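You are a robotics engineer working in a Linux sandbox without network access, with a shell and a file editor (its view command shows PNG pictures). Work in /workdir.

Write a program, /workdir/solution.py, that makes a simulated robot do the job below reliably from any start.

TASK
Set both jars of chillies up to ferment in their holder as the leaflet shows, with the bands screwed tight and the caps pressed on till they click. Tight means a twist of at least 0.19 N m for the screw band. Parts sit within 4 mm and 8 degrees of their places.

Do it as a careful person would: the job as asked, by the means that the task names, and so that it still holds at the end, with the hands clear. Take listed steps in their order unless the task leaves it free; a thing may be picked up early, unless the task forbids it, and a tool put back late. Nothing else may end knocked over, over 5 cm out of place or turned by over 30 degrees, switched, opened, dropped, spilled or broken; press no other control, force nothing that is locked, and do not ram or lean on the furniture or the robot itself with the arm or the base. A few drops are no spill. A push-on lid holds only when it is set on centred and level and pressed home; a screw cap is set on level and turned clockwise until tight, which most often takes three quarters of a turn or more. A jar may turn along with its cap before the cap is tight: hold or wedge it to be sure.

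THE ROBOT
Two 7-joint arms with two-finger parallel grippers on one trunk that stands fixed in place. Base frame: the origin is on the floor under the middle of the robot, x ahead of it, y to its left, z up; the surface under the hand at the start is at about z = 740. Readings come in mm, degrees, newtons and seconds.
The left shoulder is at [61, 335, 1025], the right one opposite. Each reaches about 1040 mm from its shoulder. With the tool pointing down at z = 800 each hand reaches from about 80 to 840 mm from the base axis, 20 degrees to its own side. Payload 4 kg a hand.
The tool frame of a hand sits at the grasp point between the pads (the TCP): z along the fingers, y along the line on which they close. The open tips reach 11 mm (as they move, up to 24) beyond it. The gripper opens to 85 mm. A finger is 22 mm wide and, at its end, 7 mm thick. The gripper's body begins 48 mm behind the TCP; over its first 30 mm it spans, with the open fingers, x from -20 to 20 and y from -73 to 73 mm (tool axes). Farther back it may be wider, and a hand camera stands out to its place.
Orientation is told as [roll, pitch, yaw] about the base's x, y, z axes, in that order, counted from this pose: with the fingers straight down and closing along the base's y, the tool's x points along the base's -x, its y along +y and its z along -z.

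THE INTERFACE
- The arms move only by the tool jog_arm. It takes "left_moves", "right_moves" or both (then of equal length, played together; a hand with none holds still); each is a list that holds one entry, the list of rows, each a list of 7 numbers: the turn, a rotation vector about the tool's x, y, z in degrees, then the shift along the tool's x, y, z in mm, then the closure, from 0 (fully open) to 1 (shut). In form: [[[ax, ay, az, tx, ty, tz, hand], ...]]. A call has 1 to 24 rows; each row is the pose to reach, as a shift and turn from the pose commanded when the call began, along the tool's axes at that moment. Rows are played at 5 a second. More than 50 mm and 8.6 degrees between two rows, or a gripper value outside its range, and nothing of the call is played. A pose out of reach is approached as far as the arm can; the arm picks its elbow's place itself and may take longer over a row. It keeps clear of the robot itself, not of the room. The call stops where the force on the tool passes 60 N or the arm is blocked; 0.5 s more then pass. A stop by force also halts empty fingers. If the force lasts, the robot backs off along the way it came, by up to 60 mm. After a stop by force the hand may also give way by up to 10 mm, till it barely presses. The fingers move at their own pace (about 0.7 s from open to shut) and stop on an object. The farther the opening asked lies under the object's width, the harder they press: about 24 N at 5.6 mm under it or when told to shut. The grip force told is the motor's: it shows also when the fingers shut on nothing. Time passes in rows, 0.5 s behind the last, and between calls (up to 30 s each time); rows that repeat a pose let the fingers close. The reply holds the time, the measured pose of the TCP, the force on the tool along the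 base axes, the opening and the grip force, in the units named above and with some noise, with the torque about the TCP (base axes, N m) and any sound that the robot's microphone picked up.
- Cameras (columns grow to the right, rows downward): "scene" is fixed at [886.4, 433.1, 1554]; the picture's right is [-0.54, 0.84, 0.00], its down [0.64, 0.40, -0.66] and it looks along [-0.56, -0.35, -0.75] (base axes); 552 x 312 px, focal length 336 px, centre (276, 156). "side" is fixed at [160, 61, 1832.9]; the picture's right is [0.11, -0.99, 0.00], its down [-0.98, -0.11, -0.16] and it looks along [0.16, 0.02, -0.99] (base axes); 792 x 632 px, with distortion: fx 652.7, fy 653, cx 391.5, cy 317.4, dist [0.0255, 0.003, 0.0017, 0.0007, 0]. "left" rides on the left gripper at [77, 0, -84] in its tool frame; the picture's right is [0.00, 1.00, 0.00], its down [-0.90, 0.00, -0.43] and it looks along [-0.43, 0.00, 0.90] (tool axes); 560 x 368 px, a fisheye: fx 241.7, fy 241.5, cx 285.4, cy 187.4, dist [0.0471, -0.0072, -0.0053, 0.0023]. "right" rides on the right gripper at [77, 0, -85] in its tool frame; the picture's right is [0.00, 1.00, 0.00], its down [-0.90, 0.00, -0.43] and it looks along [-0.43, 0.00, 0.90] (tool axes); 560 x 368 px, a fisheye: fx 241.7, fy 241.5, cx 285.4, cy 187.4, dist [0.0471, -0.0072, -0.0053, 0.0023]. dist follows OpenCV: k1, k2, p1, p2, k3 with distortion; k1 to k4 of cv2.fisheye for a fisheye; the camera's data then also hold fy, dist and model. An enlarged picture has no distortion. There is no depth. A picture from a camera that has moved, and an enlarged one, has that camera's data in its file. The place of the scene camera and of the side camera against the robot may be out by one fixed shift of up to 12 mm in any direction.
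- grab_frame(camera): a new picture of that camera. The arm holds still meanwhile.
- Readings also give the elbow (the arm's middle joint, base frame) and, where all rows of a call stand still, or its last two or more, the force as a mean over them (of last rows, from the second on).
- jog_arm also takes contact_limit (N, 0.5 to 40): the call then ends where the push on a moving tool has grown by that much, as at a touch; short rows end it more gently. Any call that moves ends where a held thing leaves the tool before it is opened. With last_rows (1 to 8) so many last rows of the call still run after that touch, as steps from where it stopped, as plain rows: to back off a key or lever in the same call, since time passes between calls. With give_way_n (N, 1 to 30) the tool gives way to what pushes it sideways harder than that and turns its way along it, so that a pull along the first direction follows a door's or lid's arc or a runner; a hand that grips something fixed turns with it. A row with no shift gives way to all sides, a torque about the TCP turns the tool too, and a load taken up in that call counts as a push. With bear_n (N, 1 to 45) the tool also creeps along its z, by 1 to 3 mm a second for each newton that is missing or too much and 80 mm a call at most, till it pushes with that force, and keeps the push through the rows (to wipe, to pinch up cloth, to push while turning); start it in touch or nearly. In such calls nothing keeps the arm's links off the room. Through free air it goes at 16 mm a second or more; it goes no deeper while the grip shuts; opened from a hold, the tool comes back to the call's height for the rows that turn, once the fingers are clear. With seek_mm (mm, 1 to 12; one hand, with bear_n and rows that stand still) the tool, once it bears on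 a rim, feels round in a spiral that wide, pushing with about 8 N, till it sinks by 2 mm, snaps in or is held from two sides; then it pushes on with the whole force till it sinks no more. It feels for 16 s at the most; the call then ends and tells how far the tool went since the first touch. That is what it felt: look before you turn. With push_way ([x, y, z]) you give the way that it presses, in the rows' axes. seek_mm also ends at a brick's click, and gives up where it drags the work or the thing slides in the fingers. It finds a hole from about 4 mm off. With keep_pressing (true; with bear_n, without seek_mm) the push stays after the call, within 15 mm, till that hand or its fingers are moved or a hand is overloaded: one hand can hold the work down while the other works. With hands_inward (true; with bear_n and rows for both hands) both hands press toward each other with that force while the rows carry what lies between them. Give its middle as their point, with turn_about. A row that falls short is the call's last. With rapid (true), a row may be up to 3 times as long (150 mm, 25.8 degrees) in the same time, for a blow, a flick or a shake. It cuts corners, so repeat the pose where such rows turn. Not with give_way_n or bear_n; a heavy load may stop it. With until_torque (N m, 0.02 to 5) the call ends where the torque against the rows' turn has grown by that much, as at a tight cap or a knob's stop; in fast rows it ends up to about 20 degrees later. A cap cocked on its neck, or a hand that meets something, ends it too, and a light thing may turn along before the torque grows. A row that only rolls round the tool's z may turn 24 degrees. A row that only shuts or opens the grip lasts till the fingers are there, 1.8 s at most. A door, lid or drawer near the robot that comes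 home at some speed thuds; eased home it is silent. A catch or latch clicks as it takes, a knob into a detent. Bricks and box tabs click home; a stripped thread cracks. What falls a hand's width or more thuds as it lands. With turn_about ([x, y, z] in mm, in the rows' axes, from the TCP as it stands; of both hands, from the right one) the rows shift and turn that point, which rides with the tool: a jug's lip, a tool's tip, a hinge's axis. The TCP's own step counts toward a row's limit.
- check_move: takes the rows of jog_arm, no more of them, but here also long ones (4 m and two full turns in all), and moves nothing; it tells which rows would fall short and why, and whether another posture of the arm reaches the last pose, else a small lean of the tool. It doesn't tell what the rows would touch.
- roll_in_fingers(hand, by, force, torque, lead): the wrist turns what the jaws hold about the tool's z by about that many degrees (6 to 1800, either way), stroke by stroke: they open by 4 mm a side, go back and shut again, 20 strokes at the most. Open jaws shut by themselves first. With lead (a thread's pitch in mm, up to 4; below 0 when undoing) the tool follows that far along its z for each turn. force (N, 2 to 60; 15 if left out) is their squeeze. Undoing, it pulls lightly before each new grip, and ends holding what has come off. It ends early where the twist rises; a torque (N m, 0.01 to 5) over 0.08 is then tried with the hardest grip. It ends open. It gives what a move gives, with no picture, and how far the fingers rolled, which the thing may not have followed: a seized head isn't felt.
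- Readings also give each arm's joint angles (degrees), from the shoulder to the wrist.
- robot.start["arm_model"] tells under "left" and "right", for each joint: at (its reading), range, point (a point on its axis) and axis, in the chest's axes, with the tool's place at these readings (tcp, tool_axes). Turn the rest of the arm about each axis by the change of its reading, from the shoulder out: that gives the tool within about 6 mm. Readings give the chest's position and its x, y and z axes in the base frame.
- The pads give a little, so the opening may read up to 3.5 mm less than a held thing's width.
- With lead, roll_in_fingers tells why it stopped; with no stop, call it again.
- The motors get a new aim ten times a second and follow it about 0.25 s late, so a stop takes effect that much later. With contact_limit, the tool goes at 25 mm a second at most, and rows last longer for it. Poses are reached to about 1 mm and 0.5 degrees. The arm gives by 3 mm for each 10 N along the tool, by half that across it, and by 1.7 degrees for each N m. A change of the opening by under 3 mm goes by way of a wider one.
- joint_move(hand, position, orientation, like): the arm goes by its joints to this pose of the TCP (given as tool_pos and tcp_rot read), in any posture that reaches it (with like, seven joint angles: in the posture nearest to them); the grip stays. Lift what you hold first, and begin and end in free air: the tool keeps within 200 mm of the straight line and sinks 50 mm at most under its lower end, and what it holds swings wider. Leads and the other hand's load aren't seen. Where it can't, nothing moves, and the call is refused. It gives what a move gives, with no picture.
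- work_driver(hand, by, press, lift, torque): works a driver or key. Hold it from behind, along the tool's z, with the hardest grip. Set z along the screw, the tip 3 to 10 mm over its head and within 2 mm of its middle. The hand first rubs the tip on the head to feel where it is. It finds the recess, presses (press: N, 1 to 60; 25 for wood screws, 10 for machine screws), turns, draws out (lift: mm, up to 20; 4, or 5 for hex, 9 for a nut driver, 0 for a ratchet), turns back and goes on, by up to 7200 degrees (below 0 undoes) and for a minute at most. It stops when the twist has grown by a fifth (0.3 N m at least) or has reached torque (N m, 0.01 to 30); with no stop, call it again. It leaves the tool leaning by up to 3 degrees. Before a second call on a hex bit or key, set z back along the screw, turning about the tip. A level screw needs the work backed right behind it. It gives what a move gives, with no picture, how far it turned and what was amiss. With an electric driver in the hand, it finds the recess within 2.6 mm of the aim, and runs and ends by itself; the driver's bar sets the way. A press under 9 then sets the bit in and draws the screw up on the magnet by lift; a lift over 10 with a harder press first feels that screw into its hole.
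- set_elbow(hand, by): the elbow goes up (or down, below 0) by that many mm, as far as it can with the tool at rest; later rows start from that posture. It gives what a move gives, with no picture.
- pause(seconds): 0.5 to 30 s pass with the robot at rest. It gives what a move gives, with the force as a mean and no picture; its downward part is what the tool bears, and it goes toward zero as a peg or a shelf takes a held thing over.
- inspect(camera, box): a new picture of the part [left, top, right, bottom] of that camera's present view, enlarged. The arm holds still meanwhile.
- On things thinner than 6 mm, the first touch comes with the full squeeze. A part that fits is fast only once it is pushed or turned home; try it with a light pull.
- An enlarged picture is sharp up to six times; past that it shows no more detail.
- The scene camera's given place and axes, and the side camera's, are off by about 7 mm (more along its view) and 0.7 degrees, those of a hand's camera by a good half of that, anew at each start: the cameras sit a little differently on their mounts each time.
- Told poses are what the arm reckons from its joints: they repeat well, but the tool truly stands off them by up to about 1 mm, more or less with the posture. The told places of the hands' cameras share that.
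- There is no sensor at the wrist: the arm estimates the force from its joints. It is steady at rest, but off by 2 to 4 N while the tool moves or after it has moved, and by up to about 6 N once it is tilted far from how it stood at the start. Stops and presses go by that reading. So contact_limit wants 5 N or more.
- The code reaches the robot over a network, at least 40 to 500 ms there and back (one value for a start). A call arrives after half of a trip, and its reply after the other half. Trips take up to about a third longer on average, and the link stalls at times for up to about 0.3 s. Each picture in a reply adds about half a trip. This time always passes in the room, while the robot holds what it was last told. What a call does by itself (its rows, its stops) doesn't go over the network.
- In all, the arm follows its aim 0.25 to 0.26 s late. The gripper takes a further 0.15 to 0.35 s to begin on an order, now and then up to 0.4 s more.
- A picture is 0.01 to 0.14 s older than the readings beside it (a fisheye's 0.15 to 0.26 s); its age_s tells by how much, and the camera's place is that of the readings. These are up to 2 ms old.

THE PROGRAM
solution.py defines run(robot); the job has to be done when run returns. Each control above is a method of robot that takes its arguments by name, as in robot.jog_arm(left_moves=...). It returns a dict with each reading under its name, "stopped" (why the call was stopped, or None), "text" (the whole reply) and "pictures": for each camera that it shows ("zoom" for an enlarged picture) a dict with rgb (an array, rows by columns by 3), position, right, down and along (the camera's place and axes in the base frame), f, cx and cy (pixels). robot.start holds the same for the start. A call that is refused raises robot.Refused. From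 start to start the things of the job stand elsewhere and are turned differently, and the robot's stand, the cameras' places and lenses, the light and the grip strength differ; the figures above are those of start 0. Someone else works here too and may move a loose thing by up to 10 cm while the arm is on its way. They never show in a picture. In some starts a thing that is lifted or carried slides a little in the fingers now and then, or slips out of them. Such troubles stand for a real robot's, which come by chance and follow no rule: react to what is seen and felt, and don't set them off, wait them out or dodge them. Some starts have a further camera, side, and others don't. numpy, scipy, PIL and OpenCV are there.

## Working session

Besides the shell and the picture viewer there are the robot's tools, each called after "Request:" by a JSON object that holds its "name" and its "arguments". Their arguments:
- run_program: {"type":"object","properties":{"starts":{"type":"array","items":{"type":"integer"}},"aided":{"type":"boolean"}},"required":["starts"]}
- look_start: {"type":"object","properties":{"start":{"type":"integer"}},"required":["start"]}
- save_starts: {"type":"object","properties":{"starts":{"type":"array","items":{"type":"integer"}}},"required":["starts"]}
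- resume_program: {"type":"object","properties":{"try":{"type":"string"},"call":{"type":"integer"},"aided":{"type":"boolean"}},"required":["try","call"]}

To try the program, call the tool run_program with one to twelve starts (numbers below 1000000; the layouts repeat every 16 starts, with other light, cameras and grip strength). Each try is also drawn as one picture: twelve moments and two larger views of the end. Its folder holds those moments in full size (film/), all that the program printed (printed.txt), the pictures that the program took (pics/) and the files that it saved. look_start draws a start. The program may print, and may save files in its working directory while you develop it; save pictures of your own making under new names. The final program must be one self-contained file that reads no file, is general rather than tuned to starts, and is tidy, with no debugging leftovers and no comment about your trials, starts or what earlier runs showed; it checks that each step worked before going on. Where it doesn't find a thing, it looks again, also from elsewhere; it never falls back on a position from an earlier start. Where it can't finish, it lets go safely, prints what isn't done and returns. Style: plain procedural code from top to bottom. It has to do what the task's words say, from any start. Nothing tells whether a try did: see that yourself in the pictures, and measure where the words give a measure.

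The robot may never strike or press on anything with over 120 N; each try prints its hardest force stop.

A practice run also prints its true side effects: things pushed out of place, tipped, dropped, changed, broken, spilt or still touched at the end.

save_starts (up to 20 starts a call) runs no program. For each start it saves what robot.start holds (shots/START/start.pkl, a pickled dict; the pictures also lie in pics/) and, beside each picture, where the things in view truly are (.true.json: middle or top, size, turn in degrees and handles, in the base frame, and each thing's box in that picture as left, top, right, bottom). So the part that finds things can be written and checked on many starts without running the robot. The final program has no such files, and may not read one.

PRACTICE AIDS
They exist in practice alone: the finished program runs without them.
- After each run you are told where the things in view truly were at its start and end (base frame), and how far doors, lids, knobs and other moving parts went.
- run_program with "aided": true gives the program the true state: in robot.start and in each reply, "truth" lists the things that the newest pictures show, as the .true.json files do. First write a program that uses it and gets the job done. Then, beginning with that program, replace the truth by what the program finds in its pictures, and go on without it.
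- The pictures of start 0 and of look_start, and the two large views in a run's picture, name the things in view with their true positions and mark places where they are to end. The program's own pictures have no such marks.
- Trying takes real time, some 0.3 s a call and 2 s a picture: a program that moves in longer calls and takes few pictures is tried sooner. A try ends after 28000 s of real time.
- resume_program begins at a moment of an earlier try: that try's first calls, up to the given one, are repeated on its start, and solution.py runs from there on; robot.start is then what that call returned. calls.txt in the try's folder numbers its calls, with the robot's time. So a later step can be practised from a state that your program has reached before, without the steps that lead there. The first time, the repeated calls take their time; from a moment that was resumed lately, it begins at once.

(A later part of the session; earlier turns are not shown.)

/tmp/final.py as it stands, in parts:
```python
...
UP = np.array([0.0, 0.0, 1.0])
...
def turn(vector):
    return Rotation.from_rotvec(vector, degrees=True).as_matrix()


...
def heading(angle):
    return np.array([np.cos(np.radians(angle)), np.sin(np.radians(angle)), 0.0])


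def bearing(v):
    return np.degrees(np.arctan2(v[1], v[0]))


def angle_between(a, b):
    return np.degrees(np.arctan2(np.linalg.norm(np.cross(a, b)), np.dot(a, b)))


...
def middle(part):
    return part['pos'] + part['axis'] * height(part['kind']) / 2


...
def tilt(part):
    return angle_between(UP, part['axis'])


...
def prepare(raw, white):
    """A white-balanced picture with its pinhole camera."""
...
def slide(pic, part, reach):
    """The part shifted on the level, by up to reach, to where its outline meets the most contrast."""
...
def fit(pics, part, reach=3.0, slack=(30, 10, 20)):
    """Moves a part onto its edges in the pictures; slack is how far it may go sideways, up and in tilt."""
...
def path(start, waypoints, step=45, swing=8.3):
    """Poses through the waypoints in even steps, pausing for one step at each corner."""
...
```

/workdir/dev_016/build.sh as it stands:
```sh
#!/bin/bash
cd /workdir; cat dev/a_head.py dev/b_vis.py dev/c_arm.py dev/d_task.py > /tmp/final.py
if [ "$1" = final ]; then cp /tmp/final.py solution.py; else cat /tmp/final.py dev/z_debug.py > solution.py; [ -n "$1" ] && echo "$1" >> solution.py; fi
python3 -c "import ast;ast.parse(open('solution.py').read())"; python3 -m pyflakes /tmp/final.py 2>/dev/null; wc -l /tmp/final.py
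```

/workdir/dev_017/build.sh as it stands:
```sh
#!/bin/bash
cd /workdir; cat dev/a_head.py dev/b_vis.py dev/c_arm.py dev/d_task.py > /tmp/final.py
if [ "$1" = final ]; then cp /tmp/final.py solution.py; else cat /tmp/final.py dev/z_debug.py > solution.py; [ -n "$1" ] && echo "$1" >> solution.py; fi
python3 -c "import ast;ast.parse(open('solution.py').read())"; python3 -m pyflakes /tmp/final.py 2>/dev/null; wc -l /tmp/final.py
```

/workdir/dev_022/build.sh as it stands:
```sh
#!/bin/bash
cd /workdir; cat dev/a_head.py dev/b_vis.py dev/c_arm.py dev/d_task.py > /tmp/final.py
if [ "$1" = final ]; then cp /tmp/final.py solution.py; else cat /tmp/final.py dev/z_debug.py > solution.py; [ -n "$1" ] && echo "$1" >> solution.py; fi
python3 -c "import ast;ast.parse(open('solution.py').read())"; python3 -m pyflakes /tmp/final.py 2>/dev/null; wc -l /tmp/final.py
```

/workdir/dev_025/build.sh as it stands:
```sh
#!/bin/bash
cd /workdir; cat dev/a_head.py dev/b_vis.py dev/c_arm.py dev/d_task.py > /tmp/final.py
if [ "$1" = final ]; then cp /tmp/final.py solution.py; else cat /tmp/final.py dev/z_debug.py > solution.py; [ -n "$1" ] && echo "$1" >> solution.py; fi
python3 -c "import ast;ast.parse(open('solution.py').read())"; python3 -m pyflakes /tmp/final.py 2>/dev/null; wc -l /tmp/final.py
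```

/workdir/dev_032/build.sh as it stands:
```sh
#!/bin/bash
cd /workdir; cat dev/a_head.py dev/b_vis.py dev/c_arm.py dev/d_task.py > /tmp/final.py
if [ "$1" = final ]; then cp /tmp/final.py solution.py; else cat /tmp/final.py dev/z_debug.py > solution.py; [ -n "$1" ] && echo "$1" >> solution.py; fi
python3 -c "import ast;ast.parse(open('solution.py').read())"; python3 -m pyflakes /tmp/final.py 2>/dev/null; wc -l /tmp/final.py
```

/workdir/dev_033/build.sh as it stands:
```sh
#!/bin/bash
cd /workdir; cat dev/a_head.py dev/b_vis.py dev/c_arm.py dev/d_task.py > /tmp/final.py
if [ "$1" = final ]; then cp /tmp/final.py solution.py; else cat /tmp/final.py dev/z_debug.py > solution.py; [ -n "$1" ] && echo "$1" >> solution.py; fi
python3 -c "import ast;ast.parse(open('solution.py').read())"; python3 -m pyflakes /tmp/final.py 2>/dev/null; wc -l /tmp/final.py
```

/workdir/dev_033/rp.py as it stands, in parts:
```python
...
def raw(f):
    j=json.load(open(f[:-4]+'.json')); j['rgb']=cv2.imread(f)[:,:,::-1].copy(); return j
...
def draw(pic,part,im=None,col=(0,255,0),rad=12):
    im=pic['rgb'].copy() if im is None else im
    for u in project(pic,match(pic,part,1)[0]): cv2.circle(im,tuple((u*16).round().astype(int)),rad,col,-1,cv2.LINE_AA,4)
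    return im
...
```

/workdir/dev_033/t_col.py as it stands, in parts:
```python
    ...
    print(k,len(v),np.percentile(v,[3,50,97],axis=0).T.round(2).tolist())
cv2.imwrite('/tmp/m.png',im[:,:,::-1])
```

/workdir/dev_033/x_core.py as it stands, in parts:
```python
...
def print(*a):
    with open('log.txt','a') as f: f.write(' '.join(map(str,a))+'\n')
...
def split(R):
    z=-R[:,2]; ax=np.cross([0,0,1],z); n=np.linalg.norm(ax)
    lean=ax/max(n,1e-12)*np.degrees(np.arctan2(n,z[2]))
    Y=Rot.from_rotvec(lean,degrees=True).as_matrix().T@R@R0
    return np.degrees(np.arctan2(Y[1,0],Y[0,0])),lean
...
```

```bash
cd /workdir && dev/build.sh final; awk 'length>120' solution.py | wc -l; diff runs/042_start203/solution.py solution.py
```

```text
1638 /tmp/final.py
0
1401c1401,1404
<     """The best fit of a part that was just put in place; if it does not show, it is sought from other sides."""
---
>     """The best fit of a part that was just put in place; if that is unclear or tipped, other sides are seen too.
> 
>     A tipped or raised pose can have much the same outline as the seated one, so it has to fit clearly better.
>     """
1410,1411c1413,1414
<         best = best_of([best] + guesses)
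<         if best['score'] > GOOD_SCORE:
---
>         best = max([best] + guesses, key=lambda guess: guess['score'] * (1 if sits_right(guess, part) else .88))
>         if best['score'] > sure_score(part) and tilt(best) < 7:
1542c1545,1546
<         if kind not in LET_DOWN or top(seen)[2] > stack_top(stack) + 3:
---
>         sunk = kind in LET_DOWN and top(seen)[2] < stack_top(stack) + 3
>         if not sunk and not stack['clicked']:
1545c1549
<         stack['undone'].append(f'the {kind} lies off the middle')
---
>         stack['undone'].append(f'the {kind} does not sit quite right and cannot be taken out again')
```

Request:
{"name": "run_program", "arguments": {"starts": [209,210,211,212,213,214,215,216,217,218,219,220]}}

```text
start 209: the program ran to its end; ended at 1249 s after 795 calls; force stops 0; side effects: none; picture: runs/043_start209/film.png
truly, at the start (base frame, mm): red chilli jar middle [363.0, 358.0, 800.0], turned -66.0 degrees; pickling weight middle [544.0, 380.0, 763.0], turned 59.0 degrees; grommet lid middle [413.0, 102.0, 762.0], turned 111.0 degrees; airlock cup middle [342.0, 201.0, 783.0], turned -3.0 degrees; airlock bell middle [581.0, 147.0, 768.0], turned -137.0 degrees; green chilli jar middle [469.0, -282.0, 800.0], turned 54.0 degrees; pickling weight middle [575.0, -325.0, 763.0], turned -177.0 degrees; grommet lid middle [288.0, -282.0, 754.0], turned 114.0 degrees; airlock cup middle [285.0, -68.0, 773.0], turned -34.0 degrees; airlock bell middle [544.0, -122.0, 768.0], turned -109.0 degrees; screw band middle [507.0, 287.0, 758.0], turned 104.0 degrees; airlock cap middle [305.0, 139.0, 754.0], turned -61.0 degrees; screw band middle [648.0, -308.0, 754.0], turned -79.0 degrees; airlock cap middle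 [395.0, -198.0, 756.0], turned -56.0 degrees; jar holder middle [520.0, 10.0, 765.0], turned -90.0 degrees; blue prep board middle [470.0, 10.0, 753.0], turned -90.0 degrees
truly, at the end (base frame, mm): red chilli jar middle [520.0, 65.0, 812.0], turned -162.0 degrees; pickling weight middle [519.0, 64.0, 845.0], turned 51.0 degrees; grommet lid middle [520.0, 65.0, 868.0], turned 91.0 degrees; airlock cup middle [520.0, 65.0, 898.0], turned 32.0 degrees; airlock bell middle [520.0, 63.0, 910.0], turned -151.0 degrees; green chilli jar middle [521.0, -44.0, 812.0], turned 138.0 degrees; pickling weight middle [521.0, -45.0, 845.0], turned 179.0 degrees; grommet lid middle [521.0, -44.0, 868.0], turned -100.0 degrees; airlock cup middle [521.0, -44.0, 898.0], turned -75.0 degrees; airlock bell middle [522.0, -43.0, 910.0], turned -31.0 degrees; screw band middle [520.0, 65.0, 860.0], turned -114.0 degrees; airlock cap middle [518.0, 64.0, 937.0], turned 135.0 degrees; screw band middle [521.0, -44.0, 860.0], turned 42.0 degrees; airlock cap middle [521.0, -44.0, 928.0], turned -56.0 degrees; yellow drumette middle [620.0, -499.0, 759.0], turned -2.0 degrees; brown drumette middle [620.0, -438.0, 758.0], turned -176.0 degrees
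red jar: the cap sits askew
red jar: the cap sits askew
red jar: the fingers did not close on the cap
red jar: the cap is not where it was
red jar: no clear grasp of the cap was found
red jar: the cap sits askew
red jar: the cap sits askew
red jar: the cap sits askew
red jar: the cap is not where it was
red jar: the cap sits askew
red jar: the cap sits askew
red jar: the cap sits askew
Not done: red jar: the cap and all after it are not in place

start 210: the program ran to its end; ended at 680 s after 446 calls; force stops 0; side effects: none; picture: runs/043_start210/film.png
truly, at the start (base frame, mm): red chilli jar middle [568.0, 323.0, 800.0], turned 72.0 degrees; pickling weight middle [544.0, 448.0, 761.0], turned -103.0 degrees; grommet lid middle [424.0, 229.0, 762.0], turned -43.0 degrees; airlock cup middle [432.0, 16.0, 783.0], turned -47.0 degrees; airlock bell middle [422.0, 112.0, 768.0], turned 36.0 degrees; green chilli jar middle [512.0, -258.0, 800.0], turned -10.0 degrees; pickling weight middle [595.0, -296.0, 763.0], turned -60.0 degrees; grommet lid middle [302.0, -152.0, 759.0], turned 15.0 degrees; airlock cup middle [377.0, -124.0, 783.0], turned -144.0 degrees; airlock bell middle [342.0, 155.0, 768.0], turned -18.0 degrees; screw band middle [298.0, 61.0, 755.0], turned -15.0 degrees; airlock cap middle [287.0, 323.0, 746.0], turned -46.0 degrees; screw band middle [472.0, -108.0, 758.0], turned -141.0 degrees; airlock cap middle [290.0, -232.0, 746.0], turned -127.0 degrees; jar holder middle [520.0, 60.0, 765.0], turned -90.0 degrees; blue prep board middle [470.0, 60.0, 753.0], turned -90.0 degrees
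truly, at the end (base frame, mm): red chilli jar middle [520.0, 114.0, 812.0], turned -25.0 degrees; pickling weight middle [519.0, 114.0, 845.0], turned -159.0 degrees; grommet lid middle [520.0, 115.0, 868.0], turned -49.0 degrees; airlock cup middle [519.0, 115.0, 898.0], turned -2.0 degrees; airlock bell middle [521.0, 6.0, 910.0], turned 76.0 degrees; green chilli jar middle [520.0, 5.0, 812.0], turned 76.0 degrees; pickling weight middle [519.0, 5.0, 845.0], turned -61.0 degrees; grommet lid middle [520.0, 5.0, 868.0], turned 161.0 degrees; airlock cup middle [520.0, 5.0, 898.0], turned 171.0 degrees; airlock bell middle [520.0, 116.0, 910.0], turned -15.0 degrees; screw band middle [520.0, 114.0, 860.0], turned 125.0 degrees; airlock cap middle [519.0, 115.0, 928.0], turned 68.0 degrees; screw band middle [520.0, 5.0, 860.0], turned -103.0 degrees; airlock cap middle [520.0, 5.0, 928.0], turned 69.0 degrees; yellow drumette middle [620.0, -449.0, 759.0], turned -2.0 degrees; red drumette middle [620.0, -512.0, 758.0], turned 176.0 degrees
Both jars are set up.

start 211: the program ran to its end; ended at 731 s after 457 calls; force stops 0; side effects: none; picture: runs/043_start211/film.png
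truly, at the start (base frame, mm): red chilli jar middle [657.0, 445.0, 795.0], turned 171.0 degrees; pickling weight middle [603.0, 349.0, 763.0], turned -76.0 degrees; grommet lid middle [472.0, 525.0, 762.0], turned 118.0 degrees; airlock cup middle [439.0, 447.0, 783.0], turned 167.0 degrees; airlock bell middle [290.0, 208.0, 758.0], turned 63.0 degrees; green chilli jar middle [592.0, -24.0, 800.0], turned -105.0 degrees; pickling weight middle [530.0, -228.0, 760.0], turned 43.0 degrees; grommet lid middle [373.0, -63.0, 762.0], turned 156.0 degrees; airlock cup middle [548.0, 318.0, 783.0], turned -170.0 degrees; airlock bell middle [529.0, -25.0, 768.0], turned 80.0 degrees; screw band middle [421.0, 357.0, 758.0], turned -16.0 degrees; airlock cap middle [355.0, 442.0, 756.0], turned 38.0 degrees; screw band middle [397.0, -203.0, 758.0], turned -23.0 degrees; airlock cap middle [638.0, -147.0, 753.0], turned -111.0 degrees; jar holder middle [520.0, 160.0, 765.0], turned -90.0 degrees; blue prep board middle [470.0, 160.0, 753.0], turned -90.0 degrees
truly, at the end (base frame, mm): red chilli jar middle [519.0, 216.0, 812.0], turned 145.0 degrees; pickling weight middle [519.0, 215.0, 845.0], turned 157.0 degrees; grommet lid middle [520.0, 216.0, 868.0], turned 103.0 degrees; airlock cup middle [519.0, 215.0, 898.0], turned 166.0 degrees; airlock bell middle [518.0, 216.0, 910.0], turned -71.0 degrees; green chilli jar middle [520.0, 106.0, 812.0], turned 155.0 degrees; pickling weight middle [520.0, 106.0, 845.0], turned -168.0 degrees; grommet lid middle [520.0, 105.0, 868.0], turned 147.0 degrees; airlock cup middle [520.0, 106.0, 898.0], turned 175.0 degrees; airlock bell middle [521.0, 106.0, 910.0], turned 78.0 degrees; screw band middle [519.0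, 216.0, 860.0], turned 93.0 degrees; airlock cap middle [519.0, 215.0, 928.0], turned 38.0 degrees; screw band middle [520.0, 106.0, 860.0], turned 116.0 degrees; airlock cap middle [520.0, 106.0, 928.0], turned -54.0 degrees; red drumette middle [620.0, -412.0, 758.0], turned 176.0 degrees; yellow drumette middle [620.0, -349.0, 759.0], turned -2.0 degrees
Both jars are set up.

start 212: the program ran to its end; ended at 652 s after 452 calls; force stops 0; side effects: none; picture: runs/043_start212/film.png
truly, at the start (base frame, mm): red chilli jar middle [482.0, 432.0, 800.0], turned -81.0 degrees; pickling weight middle [474.0, 323.0, 763.0], turned 178.0 degrees; grommet lid middle [460.0, 238.0, 762.0], turned 131.0 degrees; airlock cup middle [382.0, 148.0, 783.0], turned -72.0 degrees; airlock bell middle [571.0, 18.0, 768.0], turned 177.0 degrees; green chilli jar middle [355.0, -140.0, 800.0], turned 103.0 degrees; pickling weight middle [415.0, -274.0, 763.0], turned 66.0 degrees; grommet lid middle [555.0, -34.0, 762.0], turned 1.0 degrees; airlock cup middle [470.0, -154.0, 783.0], turned -158.0 degrees; airlock bell middle [318.0, 175.0, 768.0], turned -93.0 degrees; screw band middle [311.0, 386.0, 758.0], turned -107.0 degrees; airlock cap middle [241.0, 180.0, 751.0], turned 8.0 degrees; screw band middle [334.0, -264.0, 758.0], turned -175.0 degrees; airlock cap middle [236.0, 85.0, 746.0], turned 10.0 degrees; jar holder middle [470.0, 60.0, 765.0], turned -90.0 degrees; blue prep board middle [420.0, 60.0, 753.0], turned -90.0 degrees
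truly, at the end (base frame, mm): red chilli jar middle [470.0, 116.0, 812.0], turned 165.0 degrees; pickling weight middle [470.0, 115.0, 845.0], turned 152.0 degrees; grommet lid middle [470.0, 116.0, 868.0], turned 107.0 degrees; airlock cup middle [471.0, 116.0, 898.0], turned -87.0 degrees; airlock bell middle [468.0, 4.0, 910.0], turned -49.0 degrees; green chilli jar middle [469.0, 5.0, 812.0], turned 175.0 degrees; pickling weight middle [468.0, 4.0, 845.0], turned 47.0 degrees; grommet lid middle [469.0, 4.0, 868.0], turned 27.0 degrees; airlock cup middle [468.0, 4.0, 898.0], turned 136.0 degrees; airlock bell middle [471.0, 116.0, 910.0], turned -96.0 degrees; screw band middle [470.0, 116.0, 860.0], turned -9.0 degrees; airlock cap middle [471.0, 116.0, 928.0], turned -89.0 degrees; screw band middle [469.0, 5.0, 860.0], turned -43.0 degrees; airlock cap middle [468.0, 4.0, 928.0], turned 10.0 degrees; yellow drumette middle [570.0, -449.0, 759.0], turned -2.0 degrees; red drumette middle [570.0, -512.0, 758.0], turned 176.0 degrees
Both jars are set up.

start 213: the program ran to its end; ended at 639 s after 443 calls; force stops 0; side effects: none; picture: runs/043_start213/film.png
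truly, at the start (base frame, mm): red chilli jar middle [642.0, 344.0, 800.0], turned -26.0 degrees; pickling weight middle [675.0, 457.0, 763.0], turned 107.0 degrees; grommet lid middle [361.0, 144.0, 762.0], turned -95.0 degrees; airlock cup middle [475.0, 265.0, 783.0], turned -99.0 degrees; airlock bell middle [669.0, 164.0, 768.0], turned 19.0 degrees; green chilli jar middle [634.0, -40.0, 800.0], turned 144.0 degrees; pickling weight middle [630.0, -159.0, 763.0], turned 165.0 degrees; grommet lid middle [537.0, 6.0, 762.0], turned 17.0 degrees; airlock cup middle [349.0, 287.0, 773.0], turned -154.0 degrees; airlock bell middle [345.0, 213.0, 758.0], turned 62.0 degrees; screw band middle [405.0, 398.0, 758.0], turned 124.0 degrees; airlock cap middle [489.0, 363.0, 756.0], turned 28.0 degrees; screw band middle [420.0, -73.0, 758.0], turned 164.0 degrees; airlock cap middle [421.0, -192.0, 756.0], turned -127.0 degrees; jar holder middle [570.0, 160.0, 765.0], turned -90.0 degrees; blue prep board middle [520.0, 160.0, 753.0], turned -90.0 degrees
truly, at the end (base frame, mm): red chilli jar middle [570.0, 215.0, 812.0], turned -31.0 degrees; pickling weight middle [569.0, 215.0, 845.0], turned 100.0 degrees; grommet lid middle [569.0, 215.0, 868.0], turned -101.0 degrees; airlock cup middle [570.0, 106.0, 898.0], turned -100.0 degrees; airlock bell middle [571.0, 106.0, 910.0], turned -11.0 degrees; green chilli jar middle [570.0, 106.0, 812.0], turned 43.0 degrees; pickling weight middle [569.0, 106.0, 845.0], turned -100.0 degrees; grommet lid middle [570.0, 106.0, 868.0], turned -9.0 degrees; airlock cup middle [569.0, 215.0, 898.0], turned -154.0 degrees; airlock bell middle [570.0, 214.0, 910.0], turned 59.0 degrees; screw band middle [570.0, 215.0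, 860.0], turned -96.0 degrees; airlock cap middle [569.0, 215.0, 928.0], turned 43.0 degrees; screw band middle [570.0, 106.0, 860.0], turned -59.0 degrees; airlock cap middle [570.0, 106.0, 928.0], turned -128.0 degrees; red drumette middle [670.0, -412.0, 758.0], turned 176.0 degrees; yellow drumette middle [670.0, -349.0, 759.0], turned -2.0 degrees
green jar: the bell has been moved
green jar: the bell is not where it was
Both jars are set up.

start 214: the program ran to its end; ended at 692 s after 448 calls; force stops 0; side effects: none; picture: runs/043_start214/film.png
truly, at the start (base frame, mm): red chilli jar middle [521.0, 257.0, 800.0], turned -14.0 degrees; pickling weight middle [411.0, 221.0, 763.0], turned -140.0 degrees; grommet lid middle [281.0, 305.0, 762.0], turned 13.0 degrees; airlock cup middle [516.0, -116.0, 783.0], turned 40.0 degrees; airlock bell middle [577.0, 93.0, 768.0], turned 97.0 degrees; green chilli jar middle [366.0, 26.0, 800.0], turned -168.0 degrees; pickling weight middle [253.0, -48.0, 761.0], turned 8.0 degrees; grommet lid middle [361.0, 110.0, 762.0], turned -44.0 degrees; airlock cup middle [391.0, -40.0, 783.0], turned 80.0 degrees; airlock bell middle [574.0, -242.0, 768.0], turned -89.0 degrees; screw band middle [432.0, 379.0, 758.0], turned -84.0 degrees; airlock cap middle [511.0, 435.0, 756.0], turned 86.0 degrees; screw band middle [448.0, -270.0, 758.0], turned -55.0 degrees; airlock cap middle [332.0, -76.0, 756.0], turned 24.0 degrees; brown drumette middle [570.0, -388.0, 758.0], turned -176.0 degrees; jar holder middle [470.0, 60.0, 765.0], turned -90.0 degrees
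truly, at the end (base frame, mm): red chilli jar middle [469.0, 115.0, 812.0], turned -22.0 degrees; pickling weight middle [469.0, 115.0, 845.0], turned -150.0 degrees; grommet lid middle [469.0, 115.0, 868.0], turned 7.0 degrees; airlock cup middle [470.0, 5.0, 898.0], turned 10.0 degrees; airlock bell middle [470.0, 114.0, 910.0], turned -126.0 degrees; green chilli jar middle [469.0, 5.0, 812.0], turned 92.0 degrees; pickling weight middle [469.0, 5.0, 845.0], turned -2.0 degrees; grommet lid middle [470.0, 5.0, 868.0], turned -10.0 degrees; airlock cup middle [469.0, 115.0, 898.0], turned 95.0 degrees; airlock bell middle [470.0, 5.0, 910.0], turned -88.0 degrees; screw band middle [469.0, 115.0, 860.0], turned 51.0 degrees; airlock cap middle [469.0, 115.0, 928.0], turned 86.0 degrees; screw band middle [469.0, 5.0, 860.0], turned 178.0 degrees; airlock cap middle [470.0, 5.0, 928.0], turned 24.0 degrees; yellow drumette middle [570.0, -449.0, 759.0], turned -2.0 degrees; red drumette middle [570.0, -512.0, 758.0], turned 176.0 degrees
red jar: the band has been moved
red jar: the band is not where it was
Both jars are set up.

start 215: the program ran to its end; ended at 1085 s after 640 calls; force stops 0; side effects: none; picture: runs/043_start215/film.png
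truly, at the start (base frame, mm): red chilli jar middle [286.0, 260.0, 795.0], turned 72.0 degrees; pickling weight middle [386.0, 132.0, 763.0], turned 163.0 degrees; grommet lid middle [523.0, 336.0, 762.0], turned 1.0 degrees; airlock cup middle [616.0, 45.0, 783.0], turned -19.0 degrees; airlock bell middle [328.0, -148.0, 768.0], turned -27.0 degrees; green chilli jar middle [546.0, -395.0, 800.0], turned -146.0 degrees; pickling weight middle [429.0, -74.0, 763.0], turned -9.0 degrees; grommet lid middle [574.0, -282.0, 762.0], turned 162.0 degrees; airlock cup middle [313.0, 69.0, 783.0], turned -57.0 degrees; airlock bell middle [312.0, -272.0, 768.0], turned 12.0 degrees; screw band middle [560.0, 243.0, 758.0], turned 116.0 degrees; airlock cap middle [419.0, 287.0, 756.0], turned -154.0 degrees; screw band middle [391.0, -260.0, 758.0], turned -78.0 degrees; airlock cap middle [318.0, -335.0, 756.0], turned -70.0 degrees; jar holder middle [520.0, -40.0, 765.0], turned -90.0 degrees; blue prep board middle [470.0, -40.0, 753.0], turned -90.0 degrees
truly, at the end (base frame, mm): red chilli jar middle [519.0, 15.0, 812.0], turned -96.0 degrees; pickling weight middle [519.0, 15.0, 845.0], turned -60.0 degrees; grommet lid middle [520.0, 16.0, 868.0], turned -8.0 degrees; airlock cup middle [520.0, -96.0, 898.0], turned 87.0 degrees; airlock bell middle [521.0, 14.0, 910.0], turned -30.0 degrees; green chilli jar middle [520.0, -95.0, 812.0], turned -63.0 degrees; pickling weight middle [521.0, -96.0, 845.0], turned 43.0 degrees; grommet lid middle [520.0, -96.0, 868.0], turned 149.0 degrees; airlock cup middle [520.0, 15.0, 898.0], turned -57.0 degrees; airlock bell middle [521.0, -95.0, 910.0], turned -146.0 degrees; screw band middle [519.0, 15.0, 860.0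], turned -103.0 degrees; airlock cap middle [520.0, 15.0, 928.0], turned -109.0 degrees; screw band middle [520.0, -95.0, 860.0], turned 62.0 degrees; airlock cap middle [520.0, -96.0, 937.0], turned -135.0 degrees; yellow drumette middle [620.0, -549.0, 759.0], turned -2.0 degrees; brown drumette middle [620.0, -488.0, 758.0], turned -176.0 degrees
green jar: the cap fell beside its place
green jar: the cap sits askew
green jar: the cap sits askew
green jar: the cap sits askew
Not done: green jar: the cap was not heard to click

start 216: the program ran to its end; ended at 733 s after 458 calls; force stops 0; side effects: none; picture: runs/043_start216/film.png
truly, at the start (base frame, mm): red chilli jar middle [405.0, 380.0, 800.0], turned -125.0 degrees; pickling weight middle [303.0, 355.0, 763.0], turned 158.0 degrees; grommet lid middle [413.0, 262.0, 762.0], turned 146.0 degrees; airlock cup middle [317.0, -235.0, 783.0], turned -154.0 degrees; airlock bell middle [346.0, 184.0, 768.0], turned -143.0 degrees; green chilli jar middle [328.0, -328.0, 800.0], turned -108.0 degrees; pickling weight middle [563.0, -337.0, 763.0], turned 79.0 degrees; grommet lid middle [466.0, -160.0, 762.0], turned 100.0 degrees; airlock cup middle [268.0, 265.0, 783.0], turned 164.0 degrees; airlock bell middle [564.0, 81.0, 768.0], turned -65.0 degrees; screw band middle [552.0, 209.0, 758.0], turned -11.0 degrees; airlock cap middle [375.0, 59.0, 756.0], turned 148.0 degrees; screw band middle [389.0, -186.0, 758.0], turned 170.0 degrees; airlock cap middle [256.0, -119.0, 755.0], turned 62.0 degrees; jar holder middle [470.0, 10.0, 765.0], turned -90.0 degrees; blue prep board middle [420.0, 10.0, 753.0], turned -90.0 degrees
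truly, at the end (base frame, mm): red chilli jar middle [470.0, 66.0, 812.0], turned -41.0 degrees; pickling weight middle [469.0, 66.0, 845.0], turned 152.0 degrees; grommet lid middle [469.0, 66.0, 868.0], turned 141.0 degrees; airlock cup middle [470.0, -46.0, 898.0], turned 164.0 degrees; airlock bell middle [470.0, 67.0, 910.0], turned -148.0 degrees; green chilli jar middle [469.0, -45.0, 812.0], turned -25.0 degrees; pickling weight middle [470.0, -45.0, 845.0], turned 70.0 degrees; grommet lid middle [470.0, -45.0, 868.0], turned 90.0 degrees; airlock cup middle [470.0, 66.0, 898.0], turned 178.0 degrees; airlock bell middle [470.0, -45.0, 910.0], turned 58.0 degrees; screw band middle [470.0, 66.0, 860.0], turned -82.0 degrees; airlock cap middle [470.0, 66.0, 928.0], turned -167.0 degrees; screw band middle [469.0, -45.0, 860.0], turned -55.0 degrees; airlock cap middle [470.0, -46.0, 928.0], turned 15.0 degrees; yellow drumette middle [570.0, -499.0, 759.0], turned -2.0 degrees; brown drumette middle [570.0, -438.0, 758.0], turned -176.0 degrees
green jar: the cap has been moved
Both jars are set up.

start 217: the program ran to its end; ended at 652 s after 440 calls; force stops 0; side effects: none; picture: runs/043_start217/film.png
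truly, at the start (base frame, mm): red chilli jar middle [367.0, 346.0, 800.0], turned 167.0 degrees; pickling weight middle [574.0, 382.0, 763.0], turned 82.0 degrees; grommet lid middle [288.0, 190.0, 754.0], turned 174.0 degrees; airlock cup middle [420.0, -203.0, 783.0], turned -31.0 degrees; airlock bell middle [292.0, -30.0, 758.0], turned -30.0 degrees; green chilli jar middle [558.0, -100.0, 800.0], turned -25.0 degrees; pickling weight middle [332.0, -183.0, 763.0], turned -58.0 degrees; grommet lid middle [424.0, 69.0, 762.0], turned 178.0 degrees; airlock cup middle [320.0, 261.0, 783.0], turned 19.0 degrees; airlock bell middle [281.0, 132.0, 758.0], turned -88.0 degrees; screw band middle [501.0, 388.0, 758.0], turned 94.0 degrees; airlock cap middle [462.0, 265.0, 756.0], turned -115.0 degrees; screw band middle [570.0, -230.0, 758.0], turned -53.0 degrees; airlock cap middle [347.0, -67.0, 756.0], turned 41.0 degrees; jar holder middle [520.0, 60.0, 765.0], turned -90.0 degrees; blue prep board middle [470.0, 60.0, 753.0], turned -90.0 degrees
truly, at the end (base frame, mm): red chilli jar middle [519.0, 115.0, 812.0], turned 71.0 degrees; pickling weight middle [518.0, 115.0, 845.0], turned 74.0 degrees; grommet lid middle [519.0, 115.0, 868.0], turned -179.0 degrees; airlock cup middle [520.0, 4.0, 898.0], turned -76.0 degrees; airlock bell middle [520.0, 4.0, 910.0], turned -33.0 degrees; green chilli jar middle [520.0, 4.0, 812.0], turned 57.0 degrees; pickling weight middle [519.0, 4.0, 845.0], turned -65.0 degrees; grommet lid middle [520.0, 4.0, 868.0], turned 95.0 degrees; airlock cup middle [518.0, 116.0, 898.0], turned 34.0 degrees; airlock bell middle [519.0, 116.0, 910.0], turned -87.0 degrees; screw band middle [519.0, 115.0, 860.0], turned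 -125.0 degrees; airlock cap middle [518.0, 116.0, 928.0], turned -115.0 degrees; screw band middle [520.0, 4.0, 860.0], turned 87.0 degrees; airlock cap middle [520.0, 4.0, 928.0], turned 41.0 degrees; yellow drumette middle [620.0, -449.0, 759.0], turned -2.0 degrees; red drumette middle [620.0, -512.0, 758.0], turned 176.0 degrees
Both jars are set up.

start 218: the program ran to its end; ended at 712 s after 473 calls; force stops 0; side effects: none; picture: runs/043_start218/film.png
truly, at the start (base frame, mm): red chilli jar middle [580.0, 232.0, 800.0], turned -23.0 degrees; pickling weight middle [663.0, 298.0, 753.0], turned 152.0 degrees; grommet lid middle [419.0, 376.0, 762.0], turned 166.0 degrees; airlock cup middle [303.0, -220.0, 773.0], turned 73.0 degrees; airlock bell middle [490.0, 415.0, 750.0], turned -178.0 degrees; green chilli jar middle [474.0, -368.0, 800.0], turned -18.0 degrees; pickling weight middle [610.0, 62.0, 763.0], turned -42.0 degrees; grommet lid middle [412.0, 26.0, 762.0], turned -95.0 degrees; airlock cup middle [281.0, -143.0, 773.0], turned -180.0 degrees; airlock bell middle [438.0, -211.0, 768.0], turned -171.0 degrees; screw band middle [474.0, 238.0, 758.0], turned -132.0 degrees; airlock cap middle [333.0, 345.0, 756.0], turned 103.0 degrees; screw band middle [381.0, -306.0, 758.0], turned -140.0 degrees; airlock cap middle [299.0, -85.0, 753.0], turned 115.0 degrees; jar holder middle [520.0, 10.0, 765.0], turned -90.0 degrees; blue prep board middle [470.0, 10.0, 753.0], turned -90.0 degrees
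truly, at the end (base frame, mm): red chilli jar middle [520.0, 66.0, 812.0], turned 62.0 degrees; pickling weight middle [520.0, 66.0, 845.0], turned 146.0 degrees; grommet lid middle [520.0, 66.0, 868.0], turned 160.0 degrees; airlock cup middle [518.0, -44.0, 898.0], turned 14.0 degrees; airlock bell middle [519.0, 68.0, 910.0], turned 57.0 degrees; green chilli jar middle [519.0, -45.0, 812.0], turned -116.0 degrees; pickling weight middle [520.0, -45.0, 845.0], turned -52.0 degrees; grommet lid middle [519.0, -45.0, 868.0], turned 114.0 degrees; airlock cup middle [520.0, 67.0, 898.0], turned -165.0 degrees; airlock bell middle [519.0, -44.0, 910.0], turned -167.0 degrees; screw band middle [520.0, 66.0, 860.0], turned 8.0 degrees; airlock cap middle [520.0, 67.0, 928.0], turned 102.0 degrees; screw band middle [519.0, -45.0, 860.0], turned -3.0 degrees; airlock cap middle [518.0, -44.0, 928.0], turned 115.0 degrees; yellow drumette middle [620.0, -499.0, 759.0], turned -2.0 degrees; brown drumette middle [620.0, -438.0, 758.0], turned -176.0 degrees
Both jars are set up.

start 219: the program ran to its end; ended at 812 s after 483 calls; force stops 0; side effects: none; picture: runs/043_start219/film.png
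truly, at the start (base frame, mm): red chilli jar middle [641.0, 248.0, 800.0], turned -136.0 degrees; pickling weight middle [714.0, 334.0, 753.0], turned -62.0 degrees; grommet lid middle [398.0, 368.0, 762.0], turned -63.0 degrees; airlock cup middle [380.0, 113.0, 783.0], turned 47.0 degrees; airlock bell middle [598.0, 424.0, 768.0], turned 156.0 degrees; green chilli jar middle [594.0, -100.0, 800.0], turned 61.0 degrees; pickling weight middle [595.0, -182.0, 763.0], turned -15.0 degrees; grommet lid middle [466.0, 145.0, 762.0], turned -166.0 degrees; airlock cup middle [393.0, 222.0, 783.0], turned -123.0 degrees; airlock bell middle [337.0, -26.0, 750.0], turned 92.0 degrees; screw band middle [540.0, 270.0, 758.0], turned -170.0 degrees; airlock cap middle [528.0, 398.0, 756.0], turned -128.0 degrees; screw band middle [505.0, -280.0, 758.0], turned -69.0 degrees; airlock cap middle [512.0, -205.0, 756.0], turned 7.0 degrees; jar holder middle [570.0, 60.0, 765.0], turned -90.0 degrees; brown drumette middle [670.0, -388.0, 758.0], turned -176.0 degrees
truly, at the end (base frame, mm): red chilli jar middle [570.0, 115.0, 812.0], turned 126.0 degrees; pickling weight middle [570.0, 115.0, 845.0], turned -128.0 degrees; grommet lid middle [570.0, 115.0, 868.0], turned -73.0 degrees; airlock cup middle [569.0, 5.0, 898.0], turned 17.0 degrees; airlock bell middle [570.0, 115.0, 910.0], turned 156.0 degrees; green chilli jar middle [569.0, 5.0, 812.0], turned 143.0 degrees; pickling weight middle [568.0, 6.0, 845.0], turned -21.0 degrees; grommet lid middle [569.0, 5.0, 868.0], turned 155.0 degrees; airlock cup middle [570.0, 115.0, 898.0], turned -107.0 degrees; airlock bell middle [569.0, 5.0, 910.0], turned -79.0 degrees; screw band middle [570.0, 115.0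, 860.0], turned -24.0 degrees; airlock cap middle [570.0, 115.0, 928.0], turned -129.0 degrees; screw band middle [569.0, 5.0, 860.0], turned 115.0 degrees; airlock cap middle [569.0, 5.0, 928.0], turned 8.0 degrees; yellow drumette middle [670.0, -449.0, 759.0], turned -2.0 degrees; red drumette middle [670.0, -512.0, 758.0], turned 176.0 degrees
Both jars are set up.

start 220: the program ran to its end; ended at 885 s after 487 calls; force stops 0; side effects: none; picture: runs/043_start220/film.png
truly, at the start (base frame, mm): red chilli jar middle [595.0, 183.0, 800.0], turned 75.0 degrees; pickling weight middle [571.0, 398.0, 761.0], turned -56.0 degrees; grommet lid middle [431.0, 257.0, 762.0], turned -68.0 degrees; airlock cup middle [372.0, 111.0, 783.0], turned 64.0 degrees; airlock bell middle [364.0, 329.0, 768.0], turned -70.0 degrees; green chilli jar middle [532.0, -163.0, 800.0], turned -136.0 degrees; pickling weight middle [662.0, -352.0, 763.0], turned 61.0 degrees; grommet lid middle [344.0, -134.0, 757.0], turned -135.0 degrees; airlock cup middle [486.0, 15.0, 766.0], turned -95.0 degrees; airlock bell middle [494.0, -341.0, 768.0], turned -169.0 degrees; screw band middle [511.0, 219.0, 758.0], turned 105.0 degrees; airlock cap middle [653.0, 372.0, 756.0], turned 152.0 degrees; screw band middle [563.0, -354.0, 758.0], turned 72.0 degrees; airlock cap middle [374.0, -246.0, 756.0], turned 150.0 degrees; jar holder middle [570.0, 10.0, 765.0], turned -90.0 degrees; blue prep board middle [520.0, 10.0, 753.0], turned -90.0 degrees
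truly, at the end (base frame, mm): red chilli jar middle [570.0, 65.0, 812.0], turned 159.0 degrees; pickling weight middle [570.0, 67.0, 845.0], turned -121.0 degrees; grommet lid middle [570.0, 65.0, 868.0], turned 30.0 degrees; airlock cup middle [570.0, 65.0, 898.0], turned 79.0 degrees; airlock bell middle [570.0, 65.0, 910.0], turned -72.0 degrees; green chilli jar middle [569.0, -45.0, 812.0], turned 125.0 degrees; pickling weight middle [569.0, -46.0, 845.0], turned 49.0 degrees; grommet lid middle [569.0, -44.0, 868.0], turned -145.0 degrees; airlock cup middle [569.0, -44.0, 898.0], turned -44.0 degrees; airlock bell middle [570.0, -44.0, 910.0], turned 82.0 degrees; screw band middle [570.0, 65.0, 860.0], turned -113.0 degrees; airlock cap middle [570.0, 65.0, 928.0], turned 152.0 degrees; screw band middle [569.0, -45.0, 860.0], turned -149.0 degrees; airlock cap middle [569.0, -44.0, 928.0], turned 150.0 degrees; yellow drumette middle [670.0, -499.0, 759.0], turned -2.0 degrees; brown drumette middle [670.0, -438.0, 758.0], turned -176.0 degrees
Both jars are set up.
```

```bash
cd /workdir && cat > dev/tiles.py <<'E'
import glob,cv2,numpy as np,os,sys
run,lo,n=sys.argv[1],int(sys.argv[2]),int(sys.argv[3]); S=int(sys.argv[4]) if len(sys.argv)>4 else 200; C=1400//S
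f=[p for p in sorted(glob.glob('/workdir/runs/%s/pics/*_zoom.png'%run),key=lambda p:int(os.path.basename(p).split('_')[0])) if int(os.path.basename(p).split('_')[0])>=lo][:n]
T=[]
for p in f:
    im=cv2.imread(p); s=S/max(im.shape[:2]); im=cv2.resize(im,None,fx=s,fy=s,interpolation=cv2.INTER_AREA); c=np.zeros((S,S,3),np.uint8); c[:im.shape[0],:im.shape[1]]=im[:S,:S]
    cv2.putText(c,os.path.basename(p).split('_')[0],(3,15),0,.5,(0,0,255),2); T.append(c)
while len(T)%C: T.append(T[0]*0)
cv2.imwrite(sys.argv[5] if len(sys.argv)>5 else '/tmp/m.png',np.vstack([np.hstack(T[i:i+C]) for i in range(0,len(T),C)]))
E
python3 dev/tiles.py 043_start209 455 28 200 /tmp/m1.png; python3 dev/tiles.py 043_start215 470 35 200 /tmp/m2.png
```

```text
(no output)
```

View /tmp/m1.png

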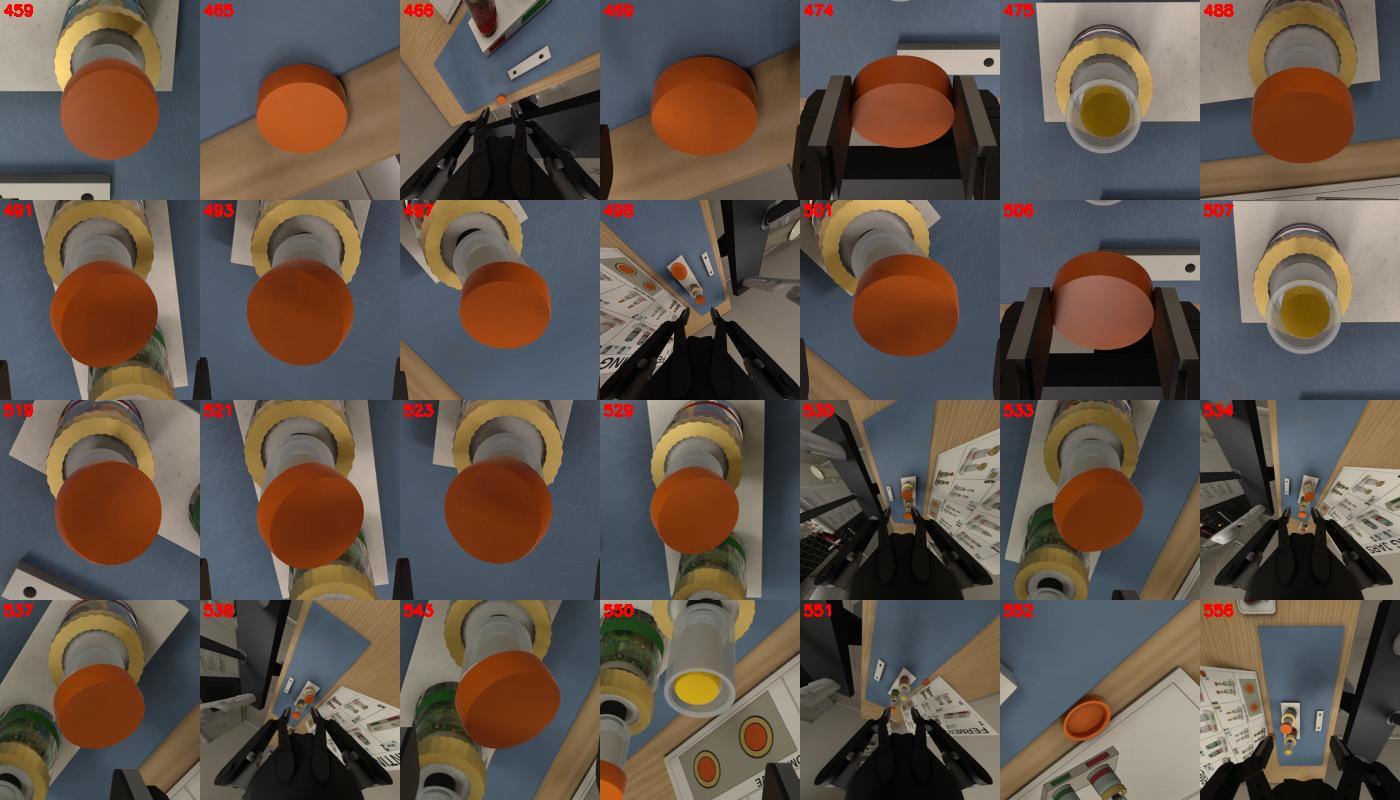

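View /tmp/m2.png

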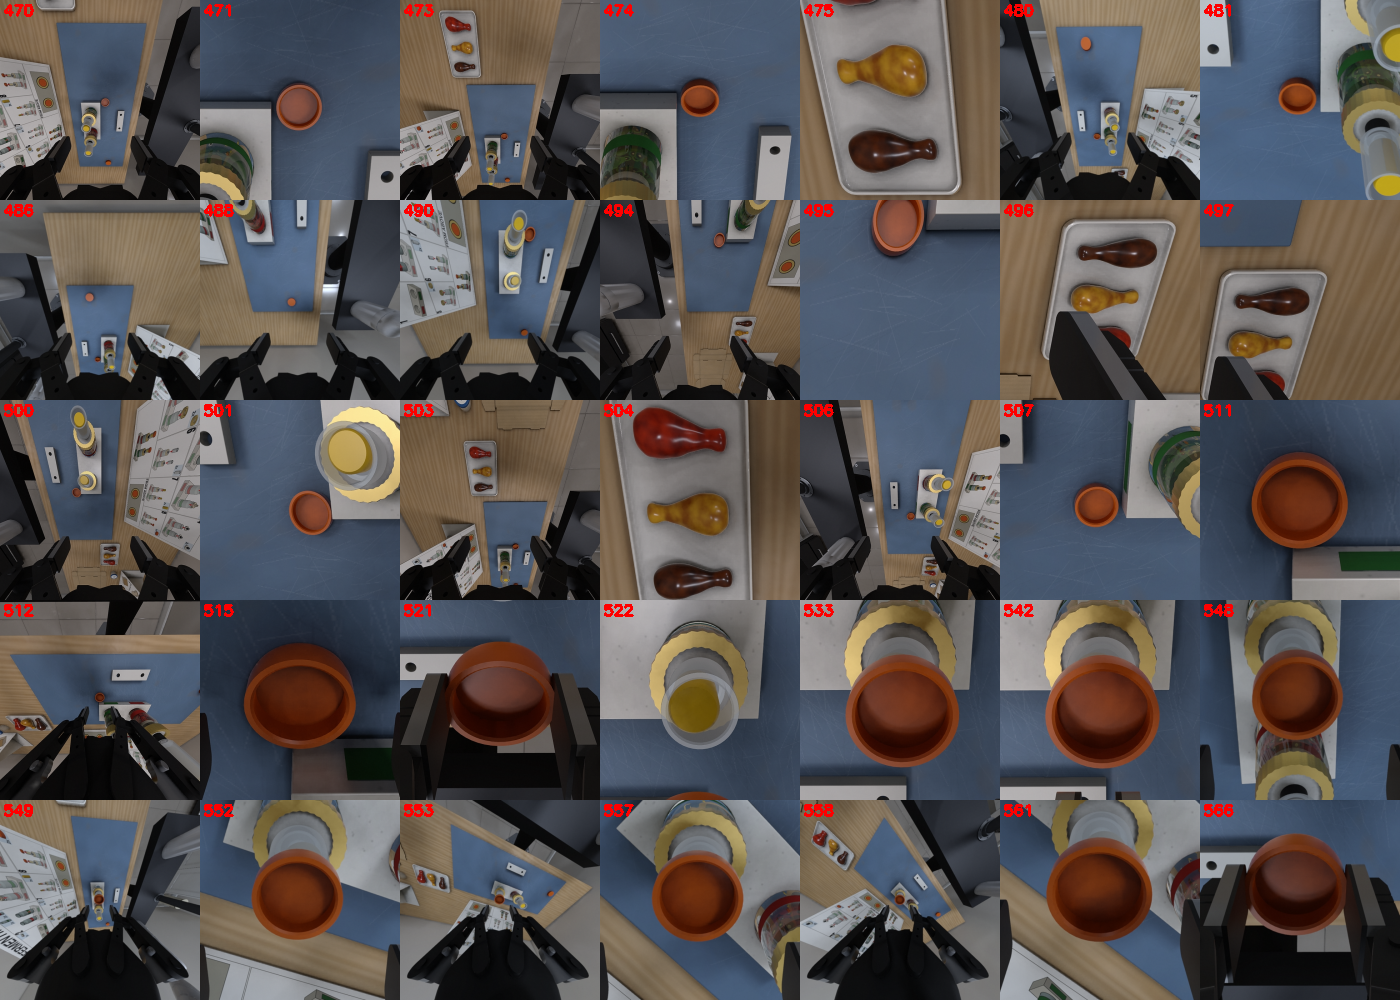

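```bash
cd /workdir && python3 dev/tiles.py 043_start215 435 10 280 /tmp/m2.png; sed -n '405,436p' runs/043_start215/calls.txt | awk '{printf "%s:%s:%s  ", $1,$2,substr($4,1,4)} END{print ""}';  sed -n '418,470p' runs/043_start209/calls.txt | awk '{printf "%s:%s:%s  ", $1,$2,substr($4,1,4)} END{print ""}'; cat > /tmp/t4.py <<'E'
exec(open('/workdir/dev/rp.py').read())
def load(run,n,white=(200,200,200)):
    r=raw('/workdir/runs/%s/pics/%s_zoom.png'%(run,n)); pic=prepare(r,np.array(white,float)); pic['rgb']=r['rgb']; return pic
def hand(pic):
    # tool frame from the camera
    view=np.array([[0,1,0],[-.9,0,-.43],[-.43,0,.9]]); u,_,vt=np.linalg.svd(view); view=u@vt
    frame=pic['axes'].T@view
    return frame
ims=[]
for n,c in (('465',(305,139,754)),('469',(305,139,754)),('474',None),('488',(520,65,932)),('506',None),('519',(520,65,932))):
    pic=load('043_start209',n,(215,200,175))
    if c is None: c=pic['eye']+pic['axes'][2]*122
    G=[]
    for t in (0,12,24):
        for w in range(0,360,60)[:6 if t else 1]:
            ax=turn(t*heading(w))@UP; g=dict(kind='cap',pos=np.array(c)-6*ax,axis=ax); G.append(fit([pic],slide(pic,g,9),4))
    G.sort(key=lambda g:-g['edges']); out=[]
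    for g in G:
        if all(angle_between(g['axis'],o['axis'])>4 for o in out): out.append(g)
    print(n,'eye',pic['eye'],[('%.2f'%g['edges'],middle(g).round(1).tolist(),'t%.0f b%.0f'%(tilt(g),bearing(g['axis']))) for g in out[:3]])
    ims.append(cv2.resize(draw(pic,out[0])[:,:,::-1],(350,350)))
cv2.imwrite('/tmp/m1.png',np.vstack([np.hstack(ims[:3]),np.hstack(ims[3:])]))
E
python3 /tmp/t4.py; cat runs/043_start209/pics/474_zoom.json | tr -d ' \n'
```

```text
405:705.3:insp  406:707.5:jog_  407:708.6:jog_  408:710.6:jog_  409:712.2:jog_  410:713.8:jog_  411:715.3:jog_  412:716.7:jog_  413:718.9:jog_  414:719.2:insp  415:723.0:jog_  416:723.2:insp  417:728.7:jog_  418:729.0:insp  419:730.2:jog_  420:732.0:jog_  421:732.2:insp  422:732.7:insp  423:735.1:jog_  424:735.4:insp  425:736.0:insp  426:736.5:insp  427:737.7:jog_  428:739.0:jog_  429:743.3:jog_  430:743.6:insp  431:744.1:insp  432:747.0:jog_  433:752.6:join  434:754.9:jog_  435:759.3:jog_  436:759.5:insp  
418:680.9:chec  419:682.6:jog_  420:682.8:insp  421:685.1:jog_  422:687.2:jog_  423:688.3:jog_  424:692.0:jog_  425:692.2:insp  426:692.5:insp  427:692.8:chec  428:698.3:jog_  429:700.0:jog_  430:701.0:jog_  431:702.8:jog_  432:704.3:jog_  433:705.7:jog_  434:707.2:jog_  435:709.6:jog_  436:710.8:jog_  437:712.7:jog_  438:712.9:insp  439:718.5:jog_  440:721.8:jog_  441:721.9:insp  442:727.2:jog_  443:727.4:insp  444:728.4:jog_  445:729.3:chec  446:732.4:jog_  447:732.5:insp  448:732.8:insp  449:733.8:chec  450:735.3:jog_  451:735.4:insp  452:737.6:jog_  453:739.3:jog_  454:740.4:jog_  455:745.5:jog_  456:745.6:insp  457:746.1:insp  458:746.4:chec  459:749.5:jog_  460:750.6:jog_  461:752.0:jog_  462:753.6:jog_  463:755.1:jog_  464:756.5:jog_  465:758.5:jog_  466:759.9:jog_  467:762.2:jog_  468:762.4:insp  469:765.5:jog_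  470:765.6:insp  
465 eye [329.6  81.7 952.8] [('0.99', [303.7, 139.8, 755.0], 't27 b178'), ('0.70', [304.4, 138.6, 757.1], 't14 b-56'), ('0.70', [304.3, 140.3, 752.9], 't13 b1')]
469 eye [338.2  86.4 892.7] [('0.99', [303.5, 140.0, 755.2], 't27 b179'), ('0.77', [304.1, 139.1, 755.9], 't20 b-43'), ('0.68', [303.9, 139.5, 755.6], 't17 b-54')]
474 eye [ 561.    65.3 1083.9] [('0.51', [500.9, 63.1, 973.6], 't9 b29'), ('0.50', [499.1, 63.8, 973.5], 't18 b-5'), ('0.49', [500.4, 56.2, 972.3], 't32 b-165')]
488 eye [ 460.9   75.9 1086.8] [('0.96', [525.6, 65.9, 934.4], 't22 b-6'), ('0.71', [524.2, 65.8, 936.0], 't23 b158'), ('0.71', [525.3, 66.4, 934.7], 't20 b-172')]
506 eye [ 562.6   66.  1091.8] [('0.52', [502.3, 63.0, 986.3], 't23 b-155'), ('0.47', [502.4, 64.0, 982.4], 't20 b-16'), ('0.46', [501.3, 63.2, 982.0], 't14 b-85')]
519 eye [ 575.6   96.  1087.2] [('0.95', [524.9, 63.4, 936.2], 't20 b45'), ('0.93', [524.6, 63.4, 936.6], 't26 b39'), ('0.92', [523.9, 63.3, 934.6], 't21 b0')]
{"position":[561.0,65.3,1083.9],"right":[-0.0025,-1.0,0.0015],"down":[-0.9049,0.0029,0.4255],"along":[-0.4255,-0.0003,-0.9049],"f":946.3,"cx":283.7,"cy":77.9,"age_s":0.182}
```

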